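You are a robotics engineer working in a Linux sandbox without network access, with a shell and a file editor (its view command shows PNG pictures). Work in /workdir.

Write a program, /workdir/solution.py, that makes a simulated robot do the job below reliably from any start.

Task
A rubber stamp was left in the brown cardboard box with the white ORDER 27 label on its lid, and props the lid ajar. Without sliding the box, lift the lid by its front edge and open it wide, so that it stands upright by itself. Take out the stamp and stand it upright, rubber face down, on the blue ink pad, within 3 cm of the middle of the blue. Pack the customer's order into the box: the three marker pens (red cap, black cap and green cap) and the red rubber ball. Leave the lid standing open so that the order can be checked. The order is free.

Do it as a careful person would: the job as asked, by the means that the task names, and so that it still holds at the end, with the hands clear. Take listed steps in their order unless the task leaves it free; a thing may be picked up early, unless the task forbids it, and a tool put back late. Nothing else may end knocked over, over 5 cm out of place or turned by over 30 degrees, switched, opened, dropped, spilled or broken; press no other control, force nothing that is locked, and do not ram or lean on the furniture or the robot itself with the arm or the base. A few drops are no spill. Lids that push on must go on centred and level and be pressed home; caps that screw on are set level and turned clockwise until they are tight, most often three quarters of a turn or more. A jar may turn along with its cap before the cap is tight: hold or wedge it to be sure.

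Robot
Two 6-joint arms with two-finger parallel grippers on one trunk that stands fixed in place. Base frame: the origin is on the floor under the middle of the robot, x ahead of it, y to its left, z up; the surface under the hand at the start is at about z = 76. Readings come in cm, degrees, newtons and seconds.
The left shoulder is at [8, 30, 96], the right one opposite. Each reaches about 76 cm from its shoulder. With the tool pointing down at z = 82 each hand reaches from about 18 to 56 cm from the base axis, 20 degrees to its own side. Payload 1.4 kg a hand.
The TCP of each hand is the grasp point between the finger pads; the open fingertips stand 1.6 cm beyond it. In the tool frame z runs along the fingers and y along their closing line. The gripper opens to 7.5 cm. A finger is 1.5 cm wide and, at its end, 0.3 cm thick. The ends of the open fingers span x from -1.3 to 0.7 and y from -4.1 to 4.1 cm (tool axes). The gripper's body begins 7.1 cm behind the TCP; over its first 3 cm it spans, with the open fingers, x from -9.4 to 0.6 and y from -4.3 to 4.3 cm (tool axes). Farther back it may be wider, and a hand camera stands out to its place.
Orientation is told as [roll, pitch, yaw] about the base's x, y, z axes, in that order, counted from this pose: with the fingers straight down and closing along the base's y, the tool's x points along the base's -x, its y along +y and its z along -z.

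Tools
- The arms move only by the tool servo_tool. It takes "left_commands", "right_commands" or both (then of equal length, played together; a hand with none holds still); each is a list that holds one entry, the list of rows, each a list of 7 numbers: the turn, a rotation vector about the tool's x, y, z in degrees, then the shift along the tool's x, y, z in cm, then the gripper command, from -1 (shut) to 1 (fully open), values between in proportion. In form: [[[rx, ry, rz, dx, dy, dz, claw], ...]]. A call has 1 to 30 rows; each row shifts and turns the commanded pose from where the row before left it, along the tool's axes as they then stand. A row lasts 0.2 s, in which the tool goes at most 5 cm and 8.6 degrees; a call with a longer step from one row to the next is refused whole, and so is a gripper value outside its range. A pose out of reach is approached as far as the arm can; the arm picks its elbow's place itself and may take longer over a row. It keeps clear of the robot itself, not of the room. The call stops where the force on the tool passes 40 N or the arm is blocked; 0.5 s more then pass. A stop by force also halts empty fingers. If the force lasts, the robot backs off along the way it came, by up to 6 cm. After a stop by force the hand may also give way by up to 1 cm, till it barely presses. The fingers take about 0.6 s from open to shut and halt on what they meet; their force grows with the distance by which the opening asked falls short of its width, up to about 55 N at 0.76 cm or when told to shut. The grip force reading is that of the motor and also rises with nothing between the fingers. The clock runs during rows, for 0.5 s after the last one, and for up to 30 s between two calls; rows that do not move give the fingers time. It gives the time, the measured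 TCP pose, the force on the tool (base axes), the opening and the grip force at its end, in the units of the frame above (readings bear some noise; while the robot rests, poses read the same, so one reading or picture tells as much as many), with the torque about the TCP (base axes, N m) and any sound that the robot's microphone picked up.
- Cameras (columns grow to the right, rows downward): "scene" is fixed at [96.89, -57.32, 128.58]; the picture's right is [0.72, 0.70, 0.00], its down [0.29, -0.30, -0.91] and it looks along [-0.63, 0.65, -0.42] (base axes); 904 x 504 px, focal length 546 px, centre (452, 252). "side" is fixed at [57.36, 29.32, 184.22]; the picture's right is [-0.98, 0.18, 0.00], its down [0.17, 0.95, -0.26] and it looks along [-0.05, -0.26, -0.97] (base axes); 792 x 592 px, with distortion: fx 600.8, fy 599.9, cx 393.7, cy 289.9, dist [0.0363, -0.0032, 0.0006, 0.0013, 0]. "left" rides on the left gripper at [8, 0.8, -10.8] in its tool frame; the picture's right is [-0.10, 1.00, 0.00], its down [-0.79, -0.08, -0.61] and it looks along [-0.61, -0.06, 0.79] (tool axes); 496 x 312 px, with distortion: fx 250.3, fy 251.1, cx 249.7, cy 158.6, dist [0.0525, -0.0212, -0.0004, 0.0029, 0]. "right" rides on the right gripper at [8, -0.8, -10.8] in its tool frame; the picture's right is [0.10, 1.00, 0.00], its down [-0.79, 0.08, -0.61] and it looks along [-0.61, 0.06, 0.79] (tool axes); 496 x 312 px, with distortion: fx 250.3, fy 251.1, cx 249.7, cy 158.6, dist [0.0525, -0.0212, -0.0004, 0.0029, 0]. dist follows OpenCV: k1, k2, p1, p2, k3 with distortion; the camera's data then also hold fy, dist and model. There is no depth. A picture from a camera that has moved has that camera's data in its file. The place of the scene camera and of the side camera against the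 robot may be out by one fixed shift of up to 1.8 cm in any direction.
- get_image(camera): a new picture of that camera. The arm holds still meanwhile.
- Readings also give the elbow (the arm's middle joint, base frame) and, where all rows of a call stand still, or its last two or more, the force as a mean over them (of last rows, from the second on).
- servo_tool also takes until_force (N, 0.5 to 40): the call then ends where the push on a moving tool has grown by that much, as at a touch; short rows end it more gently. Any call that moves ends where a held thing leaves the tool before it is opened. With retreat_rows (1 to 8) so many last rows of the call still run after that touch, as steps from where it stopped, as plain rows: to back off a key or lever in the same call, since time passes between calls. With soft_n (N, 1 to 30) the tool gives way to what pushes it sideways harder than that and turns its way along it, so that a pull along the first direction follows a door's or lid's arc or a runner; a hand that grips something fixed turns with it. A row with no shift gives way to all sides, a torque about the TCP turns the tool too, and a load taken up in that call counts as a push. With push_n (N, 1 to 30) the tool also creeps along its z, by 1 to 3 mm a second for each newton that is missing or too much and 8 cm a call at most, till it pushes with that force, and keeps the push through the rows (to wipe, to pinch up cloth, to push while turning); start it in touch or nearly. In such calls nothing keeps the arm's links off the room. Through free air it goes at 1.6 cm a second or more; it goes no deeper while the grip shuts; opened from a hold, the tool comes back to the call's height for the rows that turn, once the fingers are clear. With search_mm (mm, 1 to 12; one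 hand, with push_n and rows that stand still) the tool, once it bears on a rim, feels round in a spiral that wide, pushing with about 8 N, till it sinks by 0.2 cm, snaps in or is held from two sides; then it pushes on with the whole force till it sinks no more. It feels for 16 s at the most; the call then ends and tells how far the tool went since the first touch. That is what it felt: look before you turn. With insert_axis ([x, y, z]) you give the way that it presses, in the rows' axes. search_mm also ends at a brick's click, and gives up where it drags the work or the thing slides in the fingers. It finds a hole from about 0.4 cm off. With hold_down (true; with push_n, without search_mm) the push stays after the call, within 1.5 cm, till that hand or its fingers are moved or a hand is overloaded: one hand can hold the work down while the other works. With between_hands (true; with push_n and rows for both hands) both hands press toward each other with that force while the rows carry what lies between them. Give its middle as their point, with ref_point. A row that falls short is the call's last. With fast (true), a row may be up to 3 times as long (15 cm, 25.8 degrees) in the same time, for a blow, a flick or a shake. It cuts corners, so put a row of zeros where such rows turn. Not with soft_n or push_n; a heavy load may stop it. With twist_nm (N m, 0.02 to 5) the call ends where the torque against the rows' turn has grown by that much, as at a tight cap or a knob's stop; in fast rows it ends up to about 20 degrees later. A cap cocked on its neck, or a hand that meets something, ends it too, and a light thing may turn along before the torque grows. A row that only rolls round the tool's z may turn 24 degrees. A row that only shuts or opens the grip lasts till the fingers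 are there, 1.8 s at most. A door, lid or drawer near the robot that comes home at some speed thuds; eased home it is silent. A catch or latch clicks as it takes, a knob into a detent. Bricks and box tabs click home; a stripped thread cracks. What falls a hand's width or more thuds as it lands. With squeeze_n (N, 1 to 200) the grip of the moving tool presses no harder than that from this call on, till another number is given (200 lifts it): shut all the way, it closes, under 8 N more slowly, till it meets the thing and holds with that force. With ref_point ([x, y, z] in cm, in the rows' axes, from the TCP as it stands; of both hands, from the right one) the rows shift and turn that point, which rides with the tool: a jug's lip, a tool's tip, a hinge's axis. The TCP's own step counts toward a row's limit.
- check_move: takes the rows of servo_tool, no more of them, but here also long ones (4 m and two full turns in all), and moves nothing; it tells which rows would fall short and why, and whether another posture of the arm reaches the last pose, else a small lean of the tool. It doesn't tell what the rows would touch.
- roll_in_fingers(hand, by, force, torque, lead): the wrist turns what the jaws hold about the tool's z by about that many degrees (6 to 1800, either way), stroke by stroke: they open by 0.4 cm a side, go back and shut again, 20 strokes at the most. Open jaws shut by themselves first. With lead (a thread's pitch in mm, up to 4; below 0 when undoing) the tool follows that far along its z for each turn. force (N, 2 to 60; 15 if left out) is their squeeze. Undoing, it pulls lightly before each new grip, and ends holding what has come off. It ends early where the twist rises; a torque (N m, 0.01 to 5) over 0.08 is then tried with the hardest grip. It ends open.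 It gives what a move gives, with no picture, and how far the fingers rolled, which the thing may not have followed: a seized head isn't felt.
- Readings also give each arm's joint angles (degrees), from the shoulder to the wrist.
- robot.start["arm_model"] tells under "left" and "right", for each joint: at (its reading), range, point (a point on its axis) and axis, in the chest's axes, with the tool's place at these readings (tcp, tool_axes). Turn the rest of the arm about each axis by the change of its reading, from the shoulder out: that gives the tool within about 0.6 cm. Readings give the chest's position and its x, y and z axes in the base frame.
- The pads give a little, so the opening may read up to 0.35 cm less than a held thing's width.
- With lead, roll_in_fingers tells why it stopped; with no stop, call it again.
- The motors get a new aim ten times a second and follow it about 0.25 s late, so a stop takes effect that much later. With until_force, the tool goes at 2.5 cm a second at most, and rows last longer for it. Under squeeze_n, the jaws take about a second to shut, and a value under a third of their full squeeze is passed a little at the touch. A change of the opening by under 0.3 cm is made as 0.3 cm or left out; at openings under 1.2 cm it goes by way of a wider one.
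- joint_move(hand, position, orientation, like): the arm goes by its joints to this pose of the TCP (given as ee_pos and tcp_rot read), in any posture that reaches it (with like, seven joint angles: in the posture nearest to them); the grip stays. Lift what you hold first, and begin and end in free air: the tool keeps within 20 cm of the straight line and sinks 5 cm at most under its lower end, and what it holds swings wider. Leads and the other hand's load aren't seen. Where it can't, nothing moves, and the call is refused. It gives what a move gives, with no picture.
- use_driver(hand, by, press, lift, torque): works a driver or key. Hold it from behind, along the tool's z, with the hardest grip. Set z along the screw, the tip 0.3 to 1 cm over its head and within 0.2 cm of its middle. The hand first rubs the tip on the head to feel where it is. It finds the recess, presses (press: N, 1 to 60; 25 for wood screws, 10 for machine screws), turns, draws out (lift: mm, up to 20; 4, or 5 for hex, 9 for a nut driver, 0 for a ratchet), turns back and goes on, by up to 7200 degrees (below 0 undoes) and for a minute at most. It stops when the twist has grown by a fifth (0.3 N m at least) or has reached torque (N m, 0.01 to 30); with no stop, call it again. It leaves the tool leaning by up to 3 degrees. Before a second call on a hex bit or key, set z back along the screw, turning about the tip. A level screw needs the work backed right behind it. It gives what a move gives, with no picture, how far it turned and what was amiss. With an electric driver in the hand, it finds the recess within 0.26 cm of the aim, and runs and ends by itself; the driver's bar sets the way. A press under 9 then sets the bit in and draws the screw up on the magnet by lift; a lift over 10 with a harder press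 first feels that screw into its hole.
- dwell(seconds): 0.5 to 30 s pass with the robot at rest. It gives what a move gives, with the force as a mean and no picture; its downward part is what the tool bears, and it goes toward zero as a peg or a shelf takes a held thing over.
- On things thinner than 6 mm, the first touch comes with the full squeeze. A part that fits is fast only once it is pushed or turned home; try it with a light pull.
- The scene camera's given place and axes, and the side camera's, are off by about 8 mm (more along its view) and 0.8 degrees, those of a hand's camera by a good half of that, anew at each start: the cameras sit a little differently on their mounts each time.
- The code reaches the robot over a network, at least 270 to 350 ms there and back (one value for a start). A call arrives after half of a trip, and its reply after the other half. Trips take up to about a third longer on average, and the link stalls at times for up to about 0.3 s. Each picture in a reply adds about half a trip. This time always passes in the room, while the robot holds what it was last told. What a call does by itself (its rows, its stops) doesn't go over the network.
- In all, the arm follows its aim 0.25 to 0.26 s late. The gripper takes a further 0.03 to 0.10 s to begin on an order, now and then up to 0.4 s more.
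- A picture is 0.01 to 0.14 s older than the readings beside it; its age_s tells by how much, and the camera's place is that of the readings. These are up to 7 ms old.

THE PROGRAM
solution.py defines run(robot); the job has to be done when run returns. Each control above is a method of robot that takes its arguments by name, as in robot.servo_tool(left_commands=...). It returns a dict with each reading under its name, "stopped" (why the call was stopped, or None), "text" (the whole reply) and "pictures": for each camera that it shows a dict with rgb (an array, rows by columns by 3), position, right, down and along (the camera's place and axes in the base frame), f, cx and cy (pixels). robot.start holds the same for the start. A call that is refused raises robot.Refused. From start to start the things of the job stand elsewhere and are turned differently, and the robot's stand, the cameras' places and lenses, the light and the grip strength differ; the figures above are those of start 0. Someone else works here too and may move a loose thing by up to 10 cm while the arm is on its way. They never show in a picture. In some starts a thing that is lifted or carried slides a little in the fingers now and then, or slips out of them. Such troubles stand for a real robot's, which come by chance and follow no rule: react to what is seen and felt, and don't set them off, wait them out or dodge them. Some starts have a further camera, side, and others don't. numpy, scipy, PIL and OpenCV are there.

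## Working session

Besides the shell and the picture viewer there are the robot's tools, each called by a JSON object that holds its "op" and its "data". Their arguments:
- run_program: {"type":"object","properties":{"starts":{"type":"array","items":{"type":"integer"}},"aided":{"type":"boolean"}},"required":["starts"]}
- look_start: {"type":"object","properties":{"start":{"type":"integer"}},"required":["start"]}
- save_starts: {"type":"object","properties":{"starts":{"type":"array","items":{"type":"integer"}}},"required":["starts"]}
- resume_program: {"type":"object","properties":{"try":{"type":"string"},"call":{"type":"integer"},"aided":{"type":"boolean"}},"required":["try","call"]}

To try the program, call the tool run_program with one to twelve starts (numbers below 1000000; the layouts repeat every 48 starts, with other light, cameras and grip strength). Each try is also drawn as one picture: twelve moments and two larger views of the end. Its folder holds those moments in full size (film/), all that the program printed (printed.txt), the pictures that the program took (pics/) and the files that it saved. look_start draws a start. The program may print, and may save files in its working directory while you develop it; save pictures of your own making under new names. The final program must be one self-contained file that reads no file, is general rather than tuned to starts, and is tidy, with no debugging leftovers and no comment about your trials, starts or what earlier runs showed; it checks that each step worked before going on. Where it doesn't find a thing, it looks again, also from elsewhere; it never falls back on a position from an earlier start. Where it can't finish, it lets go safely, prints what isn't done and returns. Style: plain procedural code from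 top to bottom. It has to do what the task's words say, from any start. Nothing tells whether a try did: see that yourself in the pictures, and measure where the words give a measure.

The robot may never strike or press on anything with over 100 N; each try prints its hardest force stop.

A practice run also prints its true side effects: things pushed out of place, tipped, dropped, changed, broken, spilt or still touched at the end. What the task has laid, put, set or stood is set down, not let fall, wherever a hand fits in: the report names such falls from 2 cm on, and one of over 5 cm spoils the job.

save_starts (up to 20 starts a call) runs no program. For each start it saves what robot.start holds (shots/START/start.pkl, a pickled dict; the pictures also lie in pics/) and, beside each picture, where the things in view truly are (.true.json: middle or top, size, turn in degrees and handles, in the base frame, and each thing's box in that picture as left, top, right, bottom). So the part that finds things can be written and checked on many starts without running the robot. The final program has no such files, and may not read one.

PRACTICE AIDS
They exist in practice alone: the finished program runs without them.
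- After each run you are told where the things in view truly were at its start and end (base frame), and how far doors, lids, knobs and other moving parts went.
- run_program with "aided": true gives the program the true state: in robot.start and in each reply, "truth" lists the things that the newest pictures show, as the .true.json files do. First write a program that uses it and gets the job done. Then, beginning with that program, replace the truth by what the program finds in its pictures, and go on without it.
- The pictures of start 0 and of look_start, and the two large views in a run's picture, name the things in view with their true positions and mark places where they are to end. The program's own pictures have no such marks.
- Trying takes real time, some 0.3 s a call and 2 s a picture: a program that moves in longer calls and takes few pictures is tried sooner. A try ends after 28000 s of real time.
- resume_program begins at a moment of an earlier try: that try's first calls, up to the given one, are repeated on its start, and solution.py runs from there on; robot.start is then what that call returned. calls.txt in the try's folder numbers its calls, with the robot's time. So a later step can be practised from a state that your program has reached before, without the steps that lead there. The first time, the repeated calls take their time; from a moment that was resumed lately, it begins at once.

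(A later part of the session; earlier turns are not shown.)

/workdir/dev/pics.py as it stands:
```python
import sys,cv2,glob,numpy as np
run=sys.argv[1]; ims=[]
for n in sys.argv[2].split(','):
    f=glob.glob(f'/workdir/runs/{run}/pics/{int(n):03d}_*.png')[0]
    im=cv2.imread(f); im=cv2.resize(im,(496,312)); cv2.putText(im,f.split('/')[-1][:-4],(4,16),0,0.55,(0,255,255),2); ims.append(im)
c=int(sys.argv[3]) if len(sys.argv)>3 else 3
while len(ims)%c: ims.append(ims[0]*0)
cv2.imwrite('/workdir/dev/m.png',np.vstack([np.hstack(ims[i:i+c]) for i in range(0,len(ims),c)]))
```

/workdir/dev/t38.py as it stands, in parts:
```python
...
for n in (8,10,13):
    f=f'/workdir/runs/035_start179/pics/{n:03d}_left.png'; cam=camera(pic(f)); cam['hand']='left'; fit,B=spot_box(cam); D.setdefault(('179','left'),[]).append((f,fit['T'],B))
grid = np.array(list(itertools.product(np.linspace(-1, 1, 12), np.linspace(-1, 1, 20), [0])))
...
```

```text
truly, at the start (base frame, cm): box lid middle [65.3, -5.0, 82.3], turned to 7.7 degrees (shut 0.0, open 98.0); ink pad top [55.3, 36.8, 77.4], turned 85.0 degrees; marker pen middle [47.0, 17.0, 76.9], turned 0.0 degrees; marker pen middle [57.0, 19.0, 76.9], turned -115.0 degrees; marker pen middle [51.0, -25.0, 76.9], turned 0.0 degrees; rubber ball middle [42.1, 25.9, 78.2], turned -61.0 degrees; ink pad middle [51.7, 37.1, 76.8], turned 85.0 degrees; lid right flap middle [67.8, 30.9, 76.1], turned to 0.0 degrees (shut 73.0, open 0.0); lid right flap middle [68.3, 30.4, 76.3], turned to 0.0 degrees (shut 73.0, open 0.0); box lid middle [51.9, -59.4, 93.6], turned to -0.0 degrees (shut 0.0, open 98.0); lid right corner tab middle [67.7, 17.3, 76.1], turned to 0.0 degrees (shut 85.0, open 0.0); box lid middle [52.0, -60.3, 87.2], turned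 to -0.0 degrees (shut 0.0, open 98.0); box lid middle [52.2, -59.6, 80.8], turned to -0.0 degrees (shut 0.0, open 98.0); lid right corner tab middle [68.3, 16.8, 76.3], turned to 0.0 degrees (shut 85.0, open 0.0); lid right back tab middle [68.4, 45.2, 76.3], turned to 0.0 degrees (shut 88.0, open 0.0); lid right back tab middle [68.1, 45.7, 76.1], turned to 0.0 degrees (shut 88.0, open 0.0)
truly, at the end (base frame, cm): box lid middle [82.5, -5.0, 87.6], turned to 95.7 degrees (shut 0.0, open 98.0); rubber stamp middle [55.5, 36.8, 81.3], turned -92.0 degrees; ink pad top [55.3, 36.8, 77.4], turned 85.0 degrees; marker pen middle [63.0, -9.7, 77.1], turned -2.0 degrees; order box tray top [65.0, -5.0, 76.2], turned 0.0 degrees; marker pen middle [62.3, -6.0, 77.1], turned -178.0 degrees; marker pen middle [60.9, -3.3, 77.1], turned -1.0 degrees; rubber ball middle [61.5, 0.8, 78.4], turned -46.0 degrees; ink pad middle [51.7, 37.1, 76.8], turned 85.0 degrees; box lid middle [51.9, -59.4, 93.6], turned to -0.0 degrees (shut 0.0, open 98.0); box lid middle [52.1, -60.3, 100.1], turned to -0.0 degrees (shut 0.0, open 98.0); box lid middle [52.0, -60.3, 87.2], turned to -0.0 degrees (shut 0.0, open 98.0); box lid middle [51.8, -60.8, 106.5], turned to -0.0 degrees (shut 0.0, open 98.0); takeaway box middle [51.5, -60.8, 104.6], turned 177.0 degrees; box lid middle [51.6, -58.4, 112.9], turned to -0.0 degrees (shut 0.0, open 98.0); box lid middle [52.2, -59.6, 80.8], turned to -0.0 degrees (shut 0.0, open 98.0)
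truly, parts that move: box lid turns from 0 (shut) to 98 (open) degrees: 7.7 at the start, 7.7 to 7.7 on the way, 7.7 at the end; lid right flap turns from 73 (shut) to 0 (open) degrees: 0 at the start, 0 to 0 on the way, 0 at the end; lid right flap turns from 73 (shut) to 0 (open) degrees: 0 at the start, 0 to 0 on the way, 0 at the end; box lid turns from 0 (shut) to 98 (open) degrees: -0 at the start, -0 to -0 on the way, -0 at the end; lid right corner tab turns from 85 (shut) to 0 (open) degrees: 0 at the start, 0 to 0 on the way, 0 at the end; box lid turns from 0 (shut) to 98 (open) degrees: -0 at the start, -0 to -0 on the way, -0 at the end; box lid turns from 0 (shut) to 98 (open) degrees: -0 at the start, -0 to -0 on the way, -0 at the end; lid right corner tab turns from 85 (shut) to 0 (open) degrees: 0 at the start, 0 to 0 on the way, 0 at the end
The lid stands open, the stamp is on the pad and the order is packed.

start 262: the program ran to its end; ended at 564 s after 214 calls; force stops 0; side effects: none; picture: runs/038_start262/film.png
truly, at the start (base frame, cm): box lid middle [55.3, -10.0, 82.3], turned to 7.7 degrees (shut 0.0, open 98.0); ink pad top [44.4, 32.4, 77.4], turned 54.0 degrees; marker pen middle [37.0, 12.0, 76.9], turned 0.0 degrees; marker pen middle [47.0, 14.0, 76.9], turned -115.0 degrees; marker pen middle [41.0, -30.0, 76.9], turned 0.0 degrees; rubber ball middle [30.6, 20.1, 78.2], turned 115.0 degrees; ink pad middle [41.5, 34.5, 76.8], turned 54.0 degrees; lid right flap middle [57.8, 25.9, 76.1], turned to 0.0 degrees (shut 73.0, open 0.0); lid right flap middle [58.3, 25.4, 76.3], turned to 0.0 degrees (shut 73.0, open 0.0); lid right back tab middle [58.4, 40.2, 76.3], turned to 0.0 degrees (shut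 88.0, open 0.0); lid right back tab middle [58.1, 40.7, 76.1], turned to 0.0 degrees (shut 88.0, open 0.0); order box middle [54.9, -10.0, 78.9], turned 0.0 degrees; lid right corner tab middle [57.7, 12.3, 76.1], turned to 0.0 degrees (shut 85.0, open 0.0); lid right corner tab middle [58.3, 11.8, 76.3], turned to 0.0 degrees (shut 85.0, open 0.0); tray right flap middle [59.0, 56.0, 76.3], turned to -0.0 degrees (shut 90.0, open 0.0); box lid middle [41.9, -64.4, 93.6], turned to -0.0 degrees (shut 0.0, open 98.0)
truly, at the end (base frame, cm): box lid middle [72.7, -10.0, 87.5], turned to 96.7 degrees (shut 0.0, open 98.0); rubber stamp middle [44.3, 31.6, 81.3], turned -123.0 degrees; ink pad top [44.4, 32.4, 77.4], turned 54.0 degrees; marker pen middle [51.9, -11.4, 77.1], turned 1.0 degrees; order box tray top [55.0, -10.0, 76.2], turned 0.0 degrees; marker pen middle [57.5, -14.6, 77.1], turned -176.0 degrees; marker pen middle [52.5, -7.9, 77.1], turned -3.0 degrees; rubber ball middle [53.7, -4.1, 78.4], turned 139.0 degrees; ink pad middle [41.5, 34.5, 76.8], turned 54.0 degrees; box lid middle [41.9, -64.4, 93.6], turned to -0.0 degrees (shut 0.0, open 98.0); box lid middle [42.1, -65.3, 100.1], turned to -0.0 degrees (shut 0.0, open 98.0); takeaway box middle [41.6, -64.4, 91.8], turned 177.0 degrees; box lid middle [41.6, -63.4, 112.9], turned to -0.0 degrees (shut 0.0, open 98.0); box lid middle [42.0, -65.3, 87.2], turned to -0.0 degrees (shut 0.0, open 98.0); box lid middle [41.8, -65.8, 106.5], turned to -0.0 degrees (shut 0.0, open 98.0); takeaway box middle [41.4, -62.7, 117.5], turned 177.0 degrees
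truly, parts that move: box lid turns from 0 (shut) to 98 (open) degrees: 7.7 at the start, 7.7 to 7.7 on the way, 7.7 at the end; lid right flap turns from 73 (shut) to 0 (open) degrees: 0 at the start, 0 to 0 on the way, 0 at the end; lid right flap turns from 73 (shut) to 0 (open) degrees: 0 at the start, 0 to 0 on the way, 0 at the end; lid right back tab turns from 88 (shut) to 0 (open) degrees: 0 at the start, 0 to 0 on the way, 0 at the end; lid right back tab turns from 88 (shut) to 0 (open) degrees: 0 at the start, 0 to 0 on the way, 0 at the end; lid right corner tab turns from 85 (shut) to 0 (open) degrees: 0 at the start, 0 to 0 on the way, 0 at the end; lid right corner tab turns from 85 (shut) to 0 (open) degrees: 0 at the start, 0 to 0 on the way, 0 at the end; tray right flap turns from 90 (shut) to 0 (open) degrees: -0 at the start, -0 to -0 on the way, -0 at the end
The lid stands open, the stamp is on the pad and the order is packed.
```

```bash
cd /workdir && L=$(ls runs/038_start259/pics | grep 'left.png' | sed 's/_left.png//' | awk '$1+0>60' | head -24 | sed 's/^0*//' | tr '\n' ',' | sed 's/,$//'); echo $L; python3 dev/pics.py 038_start259 $L 6 && python3 -c "
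import cv2;im=cv2.imread('/workdir/dev/m.png');cv2.imwrite('/workdir/dev/m.png',cv2.resize(im,None,fx=0.62,fy=0.62,interpolation=cv2.INTER_AREA))"
```

```text
76,88,90,93,106,116,119,121,126,130,144,146,177,209,270,273
```

View /workdir/dev/m.png

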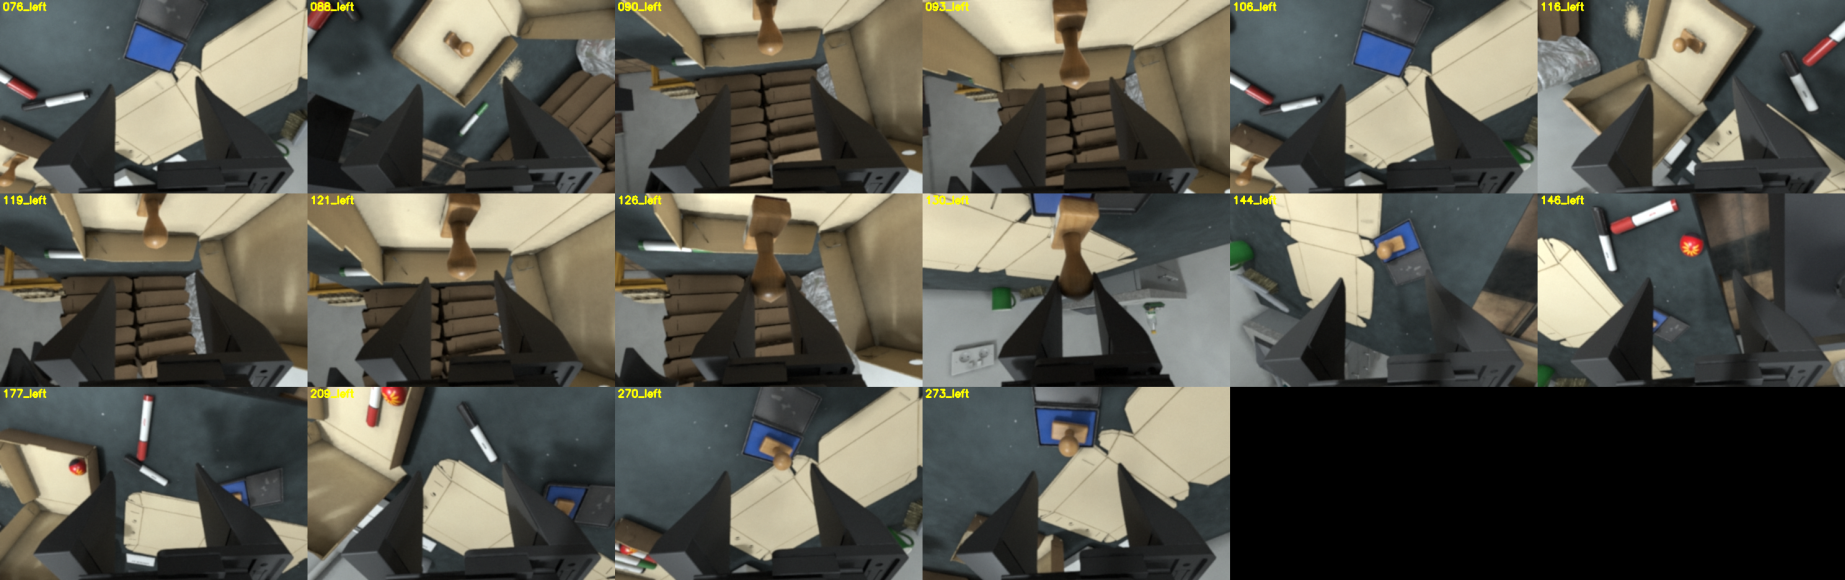

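{"op": "run_program", "data": {"starts": [263,264,265,266,267,269,270,271,272,273,274,276]}}

```text
start 263: the program ran to its end; ended at 2809 s after 980 calls; force stops 0; side effects: none; picture: runs/039_start263/film.png
truly, at the start (base frame, cm): box lid middle [65.3, -10.0, 82.3], turned to 7.7 degrees (shut 0.0, open 98.0); ink pad top [51.3, 38.1, 77.4], turned 124.0 degrees; marker pen middle [47.0, 12.0, 76.9], turned 0.0 degrees; marker pen middle [57.0, 14.0, 76.9], turned -115.0 degrees; marker pen middle [51.0, -30.0, 76.9], turned 0.0 degrees; rubber ball middle [45.4, 22.1, 78.2], turned 39.0 degrees; ink pad middle [48.3, 36.1, 76.8], turned 124.0 degrees; lid right flap middle [67.8, 25.9, 76.1], turned to 0.0 degrees (shut 73.0, open 0.0); lid right flap middle [68.3, 25.4, 76.3], turned to 0.0 degrees (shut 73.0, open 0.0); order box middle [64.9, -10.0, 78.9], turned 0.0 degrees; lid right back tab middle [68.1, 40.7, 76.1], turned to 0.0 degrees (shut 88.0, open 0.0); lid right back tab middle [68.4, 40.2, 76.3], turned to 0.0 degrees (shut 88.0, open 0.0); lid right corner tab middle [67.7, 12.3, 76.1], turned to 0.0 degrees (shut 85.0, open 0.0); lid right corner tab middle [68.3, 11.8, 76.3], turned to 0.0 degrees (shut 85.0, open 0.0); box lid middle [51.9, -64.4, 93.6], turned to -0.0 degrees (shut 0.0, open 98.0); takeaway box middle [51.6, -64.4, 91.8], turned 177.0 degrees
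truly, at the end (base frame, cm): box lid middle [82.7, -9.9, 87.6], turned to 96.2 degrees (shut 0.0, open 98.0); rubber stamp middle [51.4, 39.0, 81.3], turned 160.0 degrees; ink pad top [51.3, 38.2, 77.4], turned 124.0 degrees; marker pen middle [61.0, -16.0, 77.1], turned 3.0 degrees; order box tray top [65.1, -10.0, 76.2], turned 0.0 degrees; marker pen middle [69.9, -13.1, 77.0], turned -111.0 degrees; marker pen middle [61.5, -11.3, 77.1], turned 3.0 degrees; rubber ball middle [62.7, -3.8, 78.4], turned 42.0 degrees; ink pad middle [48.4, 36.1, 76.8], turned 124.0 degrees; box lid middle [51.9, -64.4, 93.6], turned to -0.0 degrees (shut 0.0, open 98.0); box lid middle [52.1, -65.3, 100.1], turned to -0.0 degrees (shut 0.0, open 98.0); takeaway box middle [51.6, -64.4, 91.8], turned 177.0 degrees; takeaway box middle [51.7, -65.3, 98.2], turned 176.0 degrees; takeaway box middle [51.3, -63.4, 111.1], turned 176.0 degrees; box lid middle [51.6, -63.4, 112.9], turned to -0.0 degrees (shut 0.0, open 98.0); box lid middle [52.0, -65.3, 87.2], turned to -0.0 degrees (shut 0.0, open 98.0)
truly, parts that move: box lid turns from 0 (shut) to 98 (open) degrees: 7.7 at the start, 7.7 to 7.7 on the way, 7.7 at the end; lid right flap turns from 73 (shut) to 0 (open) degrees: 0 at the start, 0 to 0 on the way, 0 at the end; lid right flap turns from 73 (shut) to 0 (open) degrees: 0 at the start, 0 to 0 on the way, 0 at the end; lid right back tab turns from 88 (shut) to 0 (open) degrees: 0 at the start, 0 to 0 on the way, 0 at the end; lid right back tab turns from 88 (shut) to 0 (open) degrees: 0 at the start, 0 to 0 on the way, 0 at the end; lid right corner tab turns from 85 (shut) to 0 (open) degrees: 0 at the start, 0 to 0 on the way, 0 at the end; lid right corner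 tab turns from 85 (shut) to 0 (open) degrees: 0 at the start, 0 to 0 on the way, 0 at the end; box lid turns from 0 (shut) to 98 (open) degrees: -0 at the start, -0 to -0 on the way, -0 at the end
Setback: no place to set down the stamp
Setback: no place to set down the stamp
Setback: no way to bring the stamp to the pad
Setback: no way to bring the green pen to the tray
Setback: no way to bring the green pen to the tray
The lid stands open, the stamp is on the pad and the order is packed.

start 264: the program ran to its end; ended at 654 s after 246 calls; force stops 0; side effects: none; picture: runs/039_start264/film.png
truly, at the start (base frame, cm): box lid middle [65.3, -15.0, 82.3], turned to 7.7 degrees (shut 0.0, open 98.0); ink pad top [59.2, 26.0, 77.4], turned 78.0 degrees; marker pen middle [47.0, 7.0, 76.9], turned 0.0 degrees; marker pen middle [57.0, 9.0, 76.9], turned -115.0 degrees; marker pen middle [51.0, -35.0, 76.9], turned 0.0 degrees; rubber ball middle [41.0, 14.5, 78.2], turned -167.0 degrees; ink pad middle [55.7, 26.8, 76.8], turned 78.0 degrees; order box middle [64.9, -15.0, 78.9], turned 0.0 degrees; lid right back tab middle [68.1, 35.7, 76.1], turned to 0.0 degrees (shut 88.0, open 0.0); lid right back tab middle [68.4, 35.2, 76.3], turned to 0.0 degrees (shut 88.0, open 0.0); lid right flap middle [67.8, 20.9, 76.1], turned to 0.0 degrees (shut 73.0, open 0.0); lid right flap middle [68.3, 20.4, 76.3], turned to 0.0 degrees (shut 73.0, open 0.0); tray right flap middle [69.0, 51.0, 76.3], turned to -0.0 degrees (shut 90.0, open 0.0); tray right flap middle [68.8, 51.5, 76.1], turned to 0.0 degrees (shut 90.0, open 0.0); lid right corner tab middle [67.7, 7.3, 76.1], turned to 0.0 degrees (shut 85.0, open 0.0); lid right corner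 tab middle [68.3, 6.8, 76.3], turned to 0.0 degrees (shut 85.0, open 0.0)
truly, at the end (base frame, cm): box lid middle [82.7, -15.1, 87.5], turned to 96.8 degrees (shut 0.0, open 98.0); rubber stamp middle [59.2, 26.3, 81.3], turned -92.0 degrees; ink pad top [59.2, 26.0, 77.4], turned 78.0 degrees; marker pen middle [62.6, -19.8, 77.1], turned 0.0 degrees; order box tray top [65.0, -15.0, 76.2], turned 0.0 degrees; marker pen middle [61.9, -12.5, 77.1], turned 180.0 degrees; marker pen middle [62.6, -16.5, 77.1], turned -6.0 degrees; rubber ball middle [64.5, -8.9, 78.4], turned 171.0 degrees; ink pad middle [55.7, 26.8, 76.8], turned 78.0 degrees; order box middle [64.9, -15.0, 78.9], turned 0.0 degrees; box lid middle [51.9, -69.4, 93.6], turned to -0.0 degrees (shut 0.0, open 98.0); box lid middle [52.1, -70.3, 100.1], turned to -0.0 degrees (shut 0.0, open 98.0)
truly, parts that move: box lid turns from 0 (shut) to 98 (open) degrees: 7.7 at the start, 7.7 to 97.3 on the way, 96.8 at the end; lid right back tab turns from 88 (shut) to 0 (open) degrees: 0 at the start, 0 to 0 on the way, 0 at the end; lid right back tab turns from 88 (shut) to 0 (open) degrees: 0 at the start, 0 to 0 on the way, 0 at the end; lid right flap turns from 73 (shut) to 0 (open) degrees: 0 at the start, 0 to 0 on the way, 0 at the end; lid right flap turns from 73 (shut) to 0 (open) degrees: 0 at the start, 0 to 0 on the way, 0 at the end; tray right flap turns from 90 (shut) to 0 (open) degrees: -0 at the start, -0 to -0 on the way, -0 at the end; tray right flap turns from 90 (shut) to 0 (open) degrees: 0 at the start, 0 to 0 on the way, 0 at the end; lid right corner tab turns from 85 (shut) to 0 (open) degrees: 0 at the start, 0 to 0 on the way, 0 at the end
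The lid stands open, the stamp is on the pad and the order is packed.

start 265: the program ran to its end; ended at 547 s after 209 calls; force stops 0; side effects: none; picture: runs/039_start265/film.png
truly, at the start (base frame, cm): box lid middle [55.3, -10.0, 82.3], turned to 7.7 degrees (shut 0.0, open 98.0); ink pad top [39.1, 35.8, 77.4], turned 132.0 degrees; marker pen middle [37.0, 12.0, 76.9], turned 0.0 degrees; marker pen middle [47.0, 14.0, 76.9], turned -115.0 degrees; marker pen middle [41.0, -30.0, 76.9], turned 0.0 degrees; rubber ball middle [34.2, 20.0, 78.2], turned 179.0 degrees; ink pad middle [36.4, 33.4, 76.8], turned 132.0 degrees; lid right flap middle [57.8, 25.9, 76.1], turned to 0.0 degrees (shut 73.0, open 0.0); lid right flap middle [58.3, 25.4, 76.3], turned to 0.0 degrees (shut 73.0, open 0.0); lid right back tab middle [58.4, 40.2, 76.3], turned to 0.0 degrees (shut 88.0, open 0.0); order box middle [54.9, -10.0, 78.9], turned 0.0 degrees; lid right corner tab middle [57.7, 12.3, 76.1], turned to 0.0 degrees (shut 85.0, open 0.0); lid right corner tab middle [58.3, 11.8, 76.3], turned to 0.0 degrees (shut 85.0, open 0.0); tray right flap middle [59.0, 56.0, 76.3], turned to -0.0 degrees (shut 90.0, open 0.0); tray right flap middle [58.8, 56.5, 76.1], turned to 0.0 degrees (shut 90.0, open 0.0); box lid middle [41.9, -64.4, 93.6], turned to -0.0 degrees (shut 0.0, open 98.0)
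truly, at the end (base frame, cm): box lid middle [72.6, -10.0, 87.6], turned to 96.2 degrees (shut 0.0, open 98.0); rubber stamp middle [39.3, 36.0, 81.3], turned -49.0 degrees; ink pad top [39.1, 35.8, 77.4], turned 132.0 degrees; marker pen middle [53.4, -11.2, 77.1], turned -2.0 degrees; order box tray top [55.0, -10.0, 76.2], turned 0.0 degrees; marker pen middle [52.3, -14.3, 77.1], turned -180.0 degrees; marker pen middle [56.8, -7.8, 77.1], turned 4.0 degrees; rubber ball middle [51.2, -3.8, 78.4], turned -162.0 degrees; ink pad middle [36.4, 33.4, 76.8], turned 132.0 degrees; box lid middle [41.9, -64.4, 93.6], turned to -0.0 degrees (shut 0.0, open 98.0); box lid middle [42.1, -65.3, 100.1], turned to -0.0 degrees (shut 0.0, open 98.0); takeaway box middle [41.7, -65.3, 98.2], turned 176.0 degrees; box lid middle [42.0, -65.3, 87.2], turned to -0.0 degrees (shut 0.0, open 98.0); box lid middle [41.6, -63.4, 112.9], turned to -0.0 degrees (shut 0.0, open 98.0); box lid middle [41.8, -65.8, 106.5], turned to -0.0 degrees (shut 0.0, open 98.0); order box middle [55.0, -10.0, 78.9], turned 0.0 degrees
truly, parts that move: box lid turns from 0 (shut) to 98 (open) degrees: 7.7 at the start, 7.7 to 7.7 on the way, 7.7 at the end; lid right flap turns from 73 (shut) to 0 (open) degrees: 0 at the start, 0 to 0 on the way, 0 at the end; lid right flap turns from 73 (shut) to 0 (open) degrees: 0 at the start, 0 to 0 on the way, 0 at the end; lid right back tab turns from 88 (shut) to 0 (open) degrees: 0 at the start, 0 to 0 on the way, 0 at the end; lid right corner tab turns from 85 (shut) to 0 (open) degrees: 0 at the start, 0 to 0 on the way, 0 at the end; lid right corner tab turns from 85 (shut) to 0 (open) degrees: 0 at the start, 0 to 0 on the way, 0 at the end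; tray right flap turns from 90 (shut) to 0 (open) degrees: -0 at the start, -0 to -0 on the way, -0 at the end; tray right flap turns from 90 (shut) to 0 (open) degrees: 0 at the start, 0 to 0 on the way, 0 at the end
The lid stands open, the stamp is on the pad and the order is packed.

start 266: the program ran to its end; ended at 684 s after 252 calls; force stops 0; side effects: none; picture: runs/039_start266/film.png
truly, at the start (base frame, cm): box lid middle [65.3, -15.0, 82.3], turned to 7.7 degrees (shut 0.0, open 98.0); ink pad top [48.6, 29.5, 77.4], turned -108.0 degrees; marker pen middle [47.0, 7.0, 76.9], turned 0.0 degrees; marker pen middle [57.0, 9.0, 76.9], turned -115.0 degrees; marker pen middle [51.0, -35.0, 76.9], turned 0.0 degrees; rubber ball middle [39.6, 15.2, 78.2], turned 8.0 degrees; ink pad middle [52.0, 28.4, 76.8], turned -108.0 degrees; order box middle [64.9, -15.0, 78.9], turned 0.0 degrees; lid right back tab middle [68.1, 35.7, 76.1], turned to 0.0 degrees (shut 88.0, open 0.0); lid right back tab middle [68.4, 35.2, 76.3], turned to 0.0 degrees (shut 88.0, open 0.0); lid right flap middle [67.8, 20.9, 76.1], turned to 0.0 degrees (shut 73.0, open 0.0); lid right flap middle [68.3, 20.4, 76.3], turned to 0.0 degrees (shut 73.0, open 0.0); tray right flap middle [69.0, 51.0, 76.3], turned to -0.0 degrees (shut 90.0, open 0.0); tray right flap middle [68.8, 51.5, 76.1], turned to 0.0 degrees (shut 90.0, open 0.0); lid right corner tab middle [67.7, 7.3, 76.1], turned to 0.0 degrees (shut 85.0, open 0.0); lid right corner tab middle [68.3, 6.8, 76.3], turned to 0.0 degrees (shut 85.0, open 0.0)
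truly, at the end (base frame, cm): box lid middle [82.9, -14.8, 87.6], turned to 96.5 degrees (shut 0.0, open 98.0); rubber stamp middle [48.4, 29.9, 81.3], turned 64.0 degrees; ink pad top [48.6, 29.5, 77.4], turned -108.0 degrees; marker pen middle [61.6, -16.4, 77.1], turned -2.0 degrees; order box tray top [65.3, -15.0, 76.2], turned 1.0 degrees; marker pen middle [62.5, -20.1, 77.1], turned -178.0 degrees; marker pen middle [62.8, -13.0, 77.1], turned -3.0 degrees; rubber ball middle [63.6, -9.8, 78.4], turned 34.0 degrees; ink pad middle [52.0, 28.4, 76.8], turned -108.0 degrees; order box middle [65.2, -15.0, 78.9], turned 1.0 degrees; box lid middle [51.9, -69.4, 93.6], turned to -0.0 degrees (shut 0.0, open 98.0)
truly, parts that move: box lid turns from 0 (shut) to 98 (open) degrees: 7.7 at the start, 7.7 to 97.4 on the way, 96.5 at the end; lid right back tab turns from 88 (shut) to 0 (open) degrees: 0 at the start, 0 to 0 on the way, 0 at the end; lid right back tab turns from 88 (shut) to 0 (open) degrees: 0 at the start, 0 to 0 on the way, 0 at the end; lid right flap turns from 73 (shut) to 0 (open) degrees: 0 at the start, 0 to 0 on the way, 0 at the end; lid right flap turns from 73 (shut) to 0 (open) degrees: 0 at the start, 0 to 0 on the way, 0 at the end; tray right flap turns from 90 (shut) to 0 (open) degrees: -0 at the start, -0 to -0 on the way, -0 at the end; tray right flap turns from 90 (shut) to 0 (open) degrees: 0 at the start, 0 to 0 on the way, 0 at the end; lid right corner tab turns from 85 (shut) to 0 (open) degrees: 0 at the start, 0 to 0 on the way, 0 at the end
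The lid stands open, the stamp is on the pad and the order is packed.

start 267: the program ran to its end; ended at 561 s after 211 calls; force stops 0; side effects: none; picture: runs/039_start267/film.png
truly, at the start (base frame, cm): box lid middle [60.3, -5.0, 82.3], turned to 7.7 degrees (shut 0.0, open 98.0); ink pad top [44.4, 43.9, 77.4], turned -160.0 degrees; marker pen middle [42.0, 17.0, 76.9], turned 0.0 degrees; marker pen middle [52.0, 19.0, 76.9], turned -115.0 degrees; marker pen middle [46.0, -25.0, 76.9], turned 0.0 degrees; rubber ball middle [35.5, 27.3, 78.2], turned -4.0 degrees; ink pad middle [45.7, 40.5, 76.8], turned -160.0 degrees; lid right flap middle [62.8, 30.9, 76.1], turned to 0.0 degrees (shut 73.0, open 0.0); lid right flap middle [63.3, 30.4, 76.3], turned to 0.0 degrees (shut 73.0, open 0.0); lid right corner tab middle [62.7, 17.3, 76.1], turned to 0.0 degrees (shut 85.0, open 0.0); lid right corner tab middle [63.3, 16.8, 76.3], turned to 0.0 degrees (shut 85.0, open 0.0); lid right back tab middle [63.4, 45.2, 76.3], turned to 0.0 degrees (shut 88.0, open 0.0); box lid middle [46.9, -59.4, 93.6], turned to -0.0 degrees (shut 0.0, open 98.0); lid right back tab middle [63.1, 45.7, 76.1], turned to 0.0 degrees (shut 88.0, open 0.0); box lid middle [47.0, -60.3, 87.2], turned to -0.0 degrees (shut 0.0, open 98.0); box lid middle [47.2, -59.6, 80.8], turned to -0.0 degrees (shut 0.0, open 98.0)
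truly, at the end (base frame, cm): box lid middle [77.7, -5.0, 87.5], turned to 96.7 degrees (shut 0.0, open 98.0); rubber stamp middle [44.8, 44.0, 81.3], turned 21.0 degrees; ink pad top [44.4, 43.9, 77.4], turned -160.0 degrees; marker pen middle [58.0, -10.0, 77.1], turned -3.0 degrees; order box tray top [60.0, -5.0, 76.2], turned 0.0 degrees; marker pen middle [57.9, -2.3, 77.1], turned -176.0 degrees; marker pen middle [57.9, -6.4, 77.1], turned 5.0 degrees; rubber ball middle [60.7, 1.4, 78.4], turned 11.0 degrees; ink pad middle [45.7, 40.5, 76.8], turned -160.0 degrees; box lid middle [46.9, -59.4, 93.6], turned to -0.0 degrees (shut 0.0, open 98.0); box lid middle [47.1, -60.3, 100.1], turned to -0.0 degrees (shut 0.0, open 98.0); takeaway box middle [46.7, -60.3, 98.2], turned 176.0 degrees; takeaway box middle [46.3, -58.4, 111.1], turned 176.0 degrees; box lid middle [47.0, -60.3, 87.2], turned to -0.0 degrees (shut 0.0, open 98.0); box lid middle [46.8, -60.8, 106.5], turned to -0.0 degrees (shut 0.0, open 98.0); box lid middle [46.6, -58.4, 112.9], turned to -0.0 degrees (shut 0.0, open 98.0)
truly, parts that move: box lid turns from 0 (shut) to 98 (open) degrees: 7.7 at the start, 7.7 to 96.8 on the way, 96.7 at the end; lid right flap turns from 73 (shut) to 0 (open) degrees: 0 at the start, 0 to 0 on the way, 0 at the end; lid right flap turns from 73 (shut) to 0 (open) degrees: 0 at the start, 0 to 0 on the way, 0 at the end; lid right corner tab turns from 85 (shut) to 0 (open) degrees: 0 at the start, 0 to 0 on the way, 0 at the end; lid right corner tab turns from 85 (shut) to 0 (open) degrees: 0 at the start, 0 to 0 on the way, 0 at the end; lid right back tab turns from 88 (shut) to 0 (open) degrees: 0 at the start, 0 to 0 on the way, 0 at the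 end; box lid turns from 0 (shut) to 98 (open) degrees: -0 at the start, -0 to -0 on the way, -0 at the end; lid right back tab turns from 88 (shut) to 0 (open) degrees: 0 at the start, 0 to 0 on the way, 0 at the end
The lid stands open, the stamp is on the pad and the order is packed.

start 269: the program ran to its end; ended at 586 s after 235 calls; force stops 0; side effects: none; picture: runs/039_start269/film.png
truly, at the start (base frame, cm): box lid middle [55.3, -10.0, 82.3], turned to 7.7 degrees (shut 0.0, open 98.0); ink pad top [48.1, 35.6, 77.4], turned 95.0 degrees; marker pen middle [37.0, 12.0, 76.9], turned 0.0 degrees; marker pen middle [47.0, 14.0, 76.9], turned -115.0 degrees; marker pen middle [41.0, -30.0, 76.9], turned 0.0 degrees; rubber ball middle [32.1, 30.5, 78.2], turned 175.0 degrees; ink pad middle [44.5, 35.3, 76.8], turned 95.0 degrees; lid right flap middle [57.8, 25.9, 76.1], turned to 0.0 degrees (shut 73.0, open 0.0); lid right flap middle [58.3, 25.4, 76.3], turned to 0.0 degrees (shut 73.0, open 0.0); lid right back tab middle [58.4, 40.2, 76.3], turned to 0.0 degrees (shut 88.0, open 0.0); lid right back tab middle [58.1, 40.7, 76.1], turned to 0.0 degrees (shut 88.0, open 0.0); order box middle [54.9, -10.0, 78.9], turned 0.0 degrees; lid right corner tab middle [57.7, 12.3, 76.1], turned to 0.0 degrees (shut 85.0, open 0.0); lid right corner tab middle [58.3, 11.8, 76.3], turned to 0.0 degrees (shut 85.0, open 0.0); tray right flap middle [59.0, 56.0, 76.3], turned to -0.0 degrees (shut 90.0, open 0.0); box lid middle [41.9, -64.4, 93.6], turned to -0.0 degrees (shut 0.0, open 98.0)
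truly, at the end (base frame, cm): box lid middle [72.5, -10.0, 87.6], turned to 95.9 degrees (shut 0.0, open 98.0); rubber stamp middle [47.9, 35.8, 81.3], turned -76.0 degrees; ink pad top [48.1, 35.6, 77.4], turned 95.0 degrees; marker pen middle [53.4, -14.6, 77.1], turned -1.0 degrees; order box tray top [55.0, -10.0, 76.2], turned 0.0 degrees; marker pen middle [53.1, -10.9, 77.1], turned 177.0 degrees; marker pen middle [59.3, -7.6, 77.0], turned 10.0 degrees; rubber ball middle [52.1, -4.6, 78.4], turned 174.0 degrees; ink pad middle [44.5, 35.3, 76.8], turned 95.0 degrees; box lid middle [41.9, -64.4, 93.6], turned to -0.0 degrees (shut 0.0, open 98.0); box lid middle [42.1, -65.3, 100.1], turned to -0.0 degrees (shut 0.0, open 98.0); takeaway box middle [41.6, -64.4, 91.8], turned 177.0 degrees; takeaway box middle [41.5, -65.8, 104.6], turned 177.0 degrees; box lid middle [41.6, -63.4, 112.9], turned to -0.0 degrees (shut 0.0, open 98.0); box lid middle [42.0, -65.3, 87.2], turned to -0.0 degrees (shut 0.0, open 98.0); box lid middle [41.8, -65.8, 106.5], turned to -0.0 degrees (shut 0.0, open 98.0)
truly, parts that move: box lid turns from 0 (shut) to 98 (open) degrees: 7.7 at the start, 7.7 to 96.4 on the way, 95.9 at the end; lid right flap turns from 73 (shut) to 0 (open) degrees: 0 at the start, 0 to 0 on the way, 0 at the end; lid right flap turns from 73 (shut) to 0 (open) degrees: 0 at the start, 0 to 0 on the way, 0 at the end; lid right back tab turns from 88 (shut) to 0 (open) degrees: 0 at the start, 0 to 0 on the way, 0 at the end; lid right back tab turns from 88 (shut) to 0 (open) degrees: 0 at the start, 0 to 0 on the way, 0 at the end; lid right corner tab turns from 85 (shut) to 0 (open) degrees: 0 at the start, 0 to 0 on the way, 0 at the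 end; lid right corner tab turns from 85 (shut) to 0 (open) degrees: 0 at the start, 0 to 0 on the way, 0 at the end; tray right flap turns from 90 (shut) to 0 (open) degrees: -0 at the start, -0 to -0 on the way, -0 at the end
The lid stands open, the stamp is on the pad and the order is packed.

start 270: the program ran to its end; ended at 607 s after 227 calls; force stops 0; side effects: none; picture: runs/039_start270/film.png
truly, at the start (base frame, cm): box lid middle [60.3, -10.0, 82.3], turned to 7.7 degrees (shut 0.0, open 98.0); ink pad top [51.3, 38.4, 77.4], turned -11.0 degrees; marker pen middle [42.0, 12.0, 76.9], turned 0.0 degrees; marker pen middle [52.0, 14.0, 76.9], turned -115.0 degrees; marker pen middle [46.0, -30.0, 76.9], turned 0.0 degrees; rubber ball middle [35.3, 23.2, 78.2], turned -99.0 degrees; ink pad middle [52.0, 42.0, 76.8], turned -11.0 degrees; lid right flap middle [62.8, 25.9, 76.1], turned to 0.0 degrees (shut 73.0, open 0.0); lid right flap middle [63.3, 25.4, 76.3], turned to 0.0 degrees (shut 73.0, open 0.0); lid right back tab middle [63.4, 40.2, 76.3], turned to 0.0 degrees (shut 88.0, open 0.0); lid right back tab middle [63.1, 40.7, 76.1], turned to 0.0 degrees (shut 88.0, open 0.0); order box middle [59.9, -10.0, 78.9], turned 0.0 degrees; lid right corner tab middle [62.7, 12.3, 76.1], turned to 0.0 degrees (shut 85.0, open 0.0); lid right corner tab middle [63.3, 11.8, 76.3], turned to 0.0 degrees (shut 85.0, open 0.0); box lid middle [46.9, -64.4, 93.6], turned to -0.0 degrees (shut 0.0, open 98.0); box lid middle [47.0, -65.3, 87.2], turned to -0.0 degrees (shut 0.0, open 98.0)
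truly, at the end (base frame, cm): box lid middle [77.7, -10.0, 87.6], turned to 96.5 degrees (shut 0.0, open 98.0); rubber stamp middle [51.8, 38.7, 81.3], turned -10.0 degrees; ink pad top [51.3, 38.4, 77.4], turned -11.0 degrees; marker pen middle [58.5, -11.0, 77.0], turned 2.0 degrees; order box tray top [60.0, -10.0, 76.2], turned 0.0 degrees; marker pen middle [59.4, -14.8, 77.1], turned -179.0 degrees; marker pen middle [57.1, -7.8, 77.1], turned -1.0 degrees; rubber ball middle [58.5, -4.4, 78.4], turned -95.0 degrees; ink pad middle [52.0, 42.0, 76.8], turned -11.0 degrees; box lid middle [46.9, -64.4, 93.6], turned to -0.0 degrees (shut 0.0, open 98.0); box lid middle [47.1, -65.3, 100.1], turned to -0.0 degrees (shut 0.0, open 98.0); takeaway box middle [46.3, -63.4, 111.1], turned 176.0 degrees; box lid middle [47.0, -65.3, 87.2], turned to -0.0 degrees (shut 0.0, open 98.0); box lid middle [46.6, -63.4, 112.9], turned to -0.0 degrees (shut 0.0, open 98.0); box lid middle [46.8, -65.8, 106.5], turned to -0.0 degrees (shut 0.0, open 98.0); takeaway box middle [46.5, -65.8, 104.6], turned 177.0 degrees
truly, parts that move: box lid turns from 0 (shut) to 98 (open) degrees: 7.7 at the start, 7.7 to 7.7 on the way, 7.7 at the end; lid right flap turns from 73 (shut) to 0 (open) degrees: 0 at the start, 0 to 0 on the way, 0 at the end; lid right flap turns from 73 (shut) to 0 (open) degrees: 0 at the start, 0 to 0 on the way, 0 at the end; lid right back tab turns from 88 (shut) to 0 (open) degrees: 0 at the start, 0 to 0 on the way, 0 at the end; lid right back tab turns from 88 (shut) to 0 (open) degrees: 0 at the start, 0 to 0 on the way, 0 at the end; lid right corner tab turns from 85 (shut) to 0 (open) degrees: 0 at the start, 0 to 0 on the way, 0 at the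 end; lid right corner tab turns from 85 (shut) to 0 (open) degrees: 0 at the start, 0 to 0 on the way, 0 at the end; box lid turns from 0 (shut) to 98 (open) degrees: -0 at the start, -0 to -0 on the way, -0 at the end
The lid stands open, the stamp is on the pad and the order is packed.

start 271: the program ran to its end; ended at 728 s after 271 calls; force stops 0; side effects: none; picture: runs/039_start271/film.png
truly, at the start (base frame, cm): box lid middle [65.3, -10.0, 82.3], turned to 7.7 degrees (shut 0.0, open 98.0); ink pad top [60.5, 37.4, 77.4], turned 85.0 degrees; marker pen middle [47.0, 12.0, 76.9], turned 0.0 degrees; marker pen middle [57.0, 14.0, 76.9], turned -115.0 degrees; marker pen middle [51.0, -30.0, 76.9], turned 0.0 degrees; rubber ball middle [43.6, 35.1, 78.2], turned -6.0 degrees; ink pad middle [56.9, 37.7, 76.8], turned 85.0 degrees; lid right flap middle [67.8, 25.9, 76.1], turned to 0.0 degrees (shut 73.0, open 0.0); lid right flap middle [68.3, 25.4, 76.3], turned to 0.0 degrees (shut 73.0, open 0.0); order box middle [64.9, -10.0, 78.9], turned 0.0 degrees; lid right back tab middle [68.1, 40.7, 76.1], turned to 0.0 degrees (shut 88.0, open 0.0); lid right back tab middle [68.4, 40.2, 76.3], turned to 0.0 degrees (shut 88.0, open 0.0); lid right corner tab middle [67.7, 12.3, 76.1], turned to 0.0 degrees (shut 85.0, open 0.0); lid right corner tab middle [68.3, 11.8, 76.3], turned to 0.0 degrees (shut 85.0, open 0.0); box lid middle [51.9, -64.4, 93.6], turned to -0.0 degrees (shut 0.0, open 98.0); box lid middle [52.0, -65.3, 87.2], turned to -0.0 degrees (shut 0.0, open 98.0)
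truly, at the end (base frame, cm): box lid middle [82.6, -9.8, 87.7], turned to 95.2 degrees (shut 0.0, open 98.0); rubber stamp middle [60.5, 37.5, 81.3], turned -95.0 degrees; ink pad top [60.5, 37.4, 77.4], turned 85.0 degrees; marker pen middle [63.4, -14.8, 77.1], turned 0.0 degrees; order box tray top [65.2, -10.0, 76.2], turned 1.0 degrees; marker pen middle [62.1, -7.6, 77.1], turned -176.0 degrees; marker pen middle [62.9, -11.3, 77.1], turned 5.0 degrees; rubber ball middle [64.3, -2.8, 78.4], turned -147.0 degrees; ink pad middle [56.9, 37.7, 76.8], turned 85.0 degrees; box lid middle [51.9, -64.4, 93.6], turned to -0.0 degrees (shut 0.0, open 98.0); box lid middle [52.1, -65.3, 100.1], turned to -0.0 degrees (shut 0.0, open 98.0); takeaway box middle [51.7, -65.3, 98.2], turned 176.0 degrees; box lid middle [52.0, -65.3, 87.2], turned to -0.0 degrees (shut 0.0, open 98.0); box lid middle [51.6, -63.4, 112.9], turned to -0.0 degrees (shut 0.0, open 98.0); box lid middle [51.8, -65.8, 106.5], turned to -0.0 degrees (shut 0.0, open 98.0); takeaway box middle [51.5, -65.8, 104.6], turned 177.0 degrees
truly, parts that move: box lid turns from 0 (shut) to 98 (open) degrees: 7.7 at the start, 7.7 to 7.7 on the way, 7.7 at the end; lid right flap turns from 73 (shut) to 0 (open) degrees: 0 at the start, 0 to 0 on the way, 0 at the end; lid right flap turns from 73 (shut) to 0 (open) degrees: 0 at the start, 0 to 0 on the way, 0 at the end; lid right back tab turns from 88 (shut) to 0 (open) degrees: 0 at the start, 0 to 0 on the way, 0 at the end; lid right back tab turns from 88 (shut) to 0 (open) degrees: 0 at the start, 0 to 0 on the way, 0 at the end; lid right corner tab turns from 85 (shut) to 0 (open) degrees: 0 at the start, 0 to 0 on the way, 0 at the end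; lid right corner tab turns from 85 (shut) to 0 (open) degrees: 0 at the start, 0 to 0 on the way, 0 at the end; box lid turns from 0 (shut) to 98 (open) degrees: -0 at the start, -0 to -0 on the way, -0 at the end
The lid stands open, the stamp is on the pad and the order is packed.

start 272: the program ran to its end; ended at 538 s after 206 calls; force stops 0; side effects: none; picture: runs/039_start272/film.png
truly, at the start (base frame, cm): box lid middle [60.3, -5.0, 82.3], turned to 7.7 degrees (shut 0.0, open 98.0); ink pad top [45.2, 50.6, 77.4], turned -174.0 degrees; marker pen middle [42.0, 17.0, 76.9], turned 0.0 degrees; marker pen middle [52.0, 19.0, 76.9], turned -115.0 degrees; marker pen middle [46.0, -25.0, 76.9], turned 0.0 degrees; rubber ball middle [34.9, 39.4, 78.2], turned -100.0 degrees; ink pad middle [45.6, 47.0, 76.8], turned -174.0 degrees; lid right flap middle [62.8, 30.9, 76.1], turned to 0.0 degrees (shut 73.0, open 0.0); lid right flap middle [63.3, 30.4, 76.3], turned to 0.0 degrees (shut 73.0, open 0.0); lid right corner tab middle [62.7, 17.3, 76.1], turned to 0.0 degrees (shut 85.0, open 0.0); lid right corner tab middle [63.3, 16.8, 76.3], turned to 0.0 degrees (shut 85.0, open 0.0); box lid middle [46.9, -59.4, 93.6], turned to -0.0 degrees (shut 0.0, open 98.0); lid right back tab middle [63.4, 45.2, 76.3], turned to 0.0 degrees (shut 88.0, open 0.0); lid right back tab middle [63.1, 45.7, 76.1], turned to 0.0 degrees (shut 88.0, open 0.0); box lid middle [47.0, -60.3, 87.2], turned to -0.0 degrees (shut 0.0, open 98.0); box lid middle [47.2, -59.6, 80.8], turned to -0.0 degrees (shut 0.0, open 98.0)
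truly, at the end (base frame, cm): box lid middle [77.8, -5.0, 87.5], turned to 97.4 degrees (shut 0.0, open 98.0); rubber stamp middle [45.5, 51.0, 81.3], turned 8.0 degrees; ink pad top [45.2, 50.6, 77.4], turned -174.0 degrees; marker pen middle [57.6, -9.7, 77.1], turned 1.0 degrees; order box tray top [60.0, -5.0, 76.2], turned 0.0 degrees; marker pen middle [58.1, -5.8, 77.1], turned -179.0 degrees; marker pen middle [58.2, -3.0, 77.1], turned 0.0 degrees; rubber ball middle [55.6, 1.9, 78.4], turned 103.0 degrees; ink pad middle [45.6, 47.0, 76.8], turned -174.0 degrees; box lid middle [46.9, -59.4, 93.6], turned to -0.0 degrees (shut 0.0, open 98.0); box lid middle [47.1, -60.3, 100.1], turned to -0.0 degrees (shut 0.0, open 98.0); takeaway box middle [46.3, -58.4, 111.1], turned 176.0 degrees; box lid middle [47.0, -60.3, 87.2], turned to -0.0 degrees (shut 0.0, open 98.0); box lid middle [46.8, -60.8, 106.5], turned to -0.0 degrees (shut 0.0, open 98.0); box lid middle [46.6, -58.4, 112.9], turned to -0.0 degrees (shut 0.0, open 98.0); box lid middle [47.2, -59.6, 80.8], turned to -0.0 degrees (shut 0.0, open 98.0)
truly, parts that move: box lid turns from 0 (shut) to 98 (open) degrees: 7.7 at the start, 7.7 to 7.7 on the way, 7.7 at the end; lid right flap turns from 73 (shut) to 0 (open) degrees: 0 at the start, 0 to 0 on the way, 0 at the end; lid right flap turns from 73 (shut) to 0 (open) degrees: 0 at the start, 0 to 0 on the way, 0 at the end; lid right corner tab turns from 85 (shut) to 0 (open) degrees: 0 at the start, 0 to 0 on the way, 0 at the end; lid right corner tab turns from 85 (shut) to 0 (open) degrees: 0 at the start, 0 to 0 on the way, 0 at the end; box lid turns from 0 (shut) to 98 (open) degrees: -0 at the start, -0 to -0 on the way, -0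 at the end; lid right back tab turns from 88 (shut) to 0 (open) degrees: 0 at the start, 0 to 0 on the way, 0 at the end; lid right back tab turns from 88 (shut) to 0 (open) degrees: 0 at the start, 0 to 0 on the way, 0 at the end
The lid stands open, the stamp is on the pad and the order is packed.

start 273: the program ran to its end; ended at 583 s after 218 calls; force stops 0; side effects: none; picture: runs/039_start273/film.png
truly, at the start (base frame, cm): box lid middle [65.3, -5.0, 82.3], turned to 7.7 degrees (shut 0.0, open 98.0); ink pad top [59.0, 45.3, 77.4], turned 131.0 degrees; marker pen middle [47.0, 17.0, 76.9], turned 0.0 degrees; marker pen middle [57.0, 19.0, 76.9], turned -115.0 degrees; marker pen middle [51.0, -25.0, 76.9], turned 0.0 degrees; rubber ball middle [42.6, 32.4, 78.2], turned 173.0 degrees; ink pad middle [56.3, 42.9, 76.8], turned 131.0 degrees; lid right flap middle [67.8, 30.9, 76.1], turned to 0.0 degrees (shut 73.0, open 0.0); lid right flap middle [68.3, 30.4, 76.3], turned to 0.0 degrees (shut 73.0, open 0.0); box lid middle [51.9, -59.4, 93.6], turned to -0.0 degrees (shut 0.0, open 98.0); takeaway box middle [51.6, -59.4, 91.8], turned 177.0 degrees; box lid middle [52.0, -60.3, 87.2], turned to -0.0 degrees (shut 0.0, open 98.0); lid right corner tab middle [67.7, 17.3, 76.1], turned to 0.0 degrees (shut 85.0, open 0.0); box lid middle [52.2, -59.6, 80.8], turned to -0.0 degrees (shut 0.0, open 98.0); lid right corner tab middle [68.3, 16.8, 76.3], turned to 0.0 degrees (shut 85.0, open 0.0); takeaway box middle [51.7, -60.3, 98.2], turned 176.0 degrees
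truly, at the end (base frame, cm): box lid middle [82.4, -5.2, 87.6], turned to 96.0 degrees (shut 0.0, open 98.0); rubber stamp middle [59.3, 45.2, 81.3], turned -46.0 degrees; ink pad top [59.0, 45.3, 77.4], turned 131.0 degrees; marker pen middle [65.9, -6.2, 77.1], turned 1.0 degrees; order box tray top [64.8, -5.1, 76.2], turned 0.0 degrees; marker pen middle [62.3, -2.5, 77.1], turned 179.0 degrees; marker pen middle [62.2, -9.8, 77.1], turned 3.0 degrees; rubber ball middle [61.9, 1.9, 78.4], turned 77.0 degrees; box lid middle [51.9, -59.4, 93.6], turned to -0.0 degrees (shut 0.0, open 98.0); box lid middle [52.1, -60.3, 100.1], turned to -0.0 degrees (shut 0.0, open 98.0); takeaway box middle [51.6, -59.4, 91.8], turned 177.0 degrees; takeaway box middle [51.7, -60.3, 98.2], turned 176.0 degrees; box lid middle [52.0, -60.3, 87.2], turned to -0.0 degrees (shut 0.0, open 98.0); ink pad middle [56.3, 42.9, 76.8], turned 131.0 degrees; takeaway box middle [51.3, -58.4, 111.1], turned 176.0 degrees; box lid middle [51.8, -60.8, 106.5], turned to -0.0 degrees (shut 0.0, open 98.0)
truly, parts that move: box lid turns from 0 (shut) to 98 (open) degrees: 7.7 at the start, 7.7 to 7.7 on the way, 7.7 at the end; lid right flap turns from 73 (shut) to 0 (open) degrees: 0 at the start, 0 to 0 on the way, 0 at the end; lid right flap turns from 73 (shut) to 0 (open) degrees: 0 at the start, 0 to 0 on the way, 0 at the end; box lid turns from 0 (shut) to 98 (open) degrees: -0 at the start, -0 to -0 on the way, -0 at the end; box lid turns from 0 (shut) to 98 (open) degrees: -0 at the start, -0 to -0 on the way, -0 at the end; lid right corner tab turns from 85 (shut) to 0 (open) degrees: 0 at the start, 0 to 0 on the way, 0 at the end; box lid turns from 0 (shut) to 98 (open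) degrees: -0 at the start, -0 to -0 on the way, -0 at the end; lid right corner tab turns from 85 (shut) to 0 (open) degrees: 0 at the start, 0 to 0 on the way, 0 at the end
The lid stands open, the stamp is on the pad and the order is packed.

start 274: the program ran to its end; ended at 547 s after 215 calls; force stops 0; side effects: none; picture: runs/039_start274/film.png
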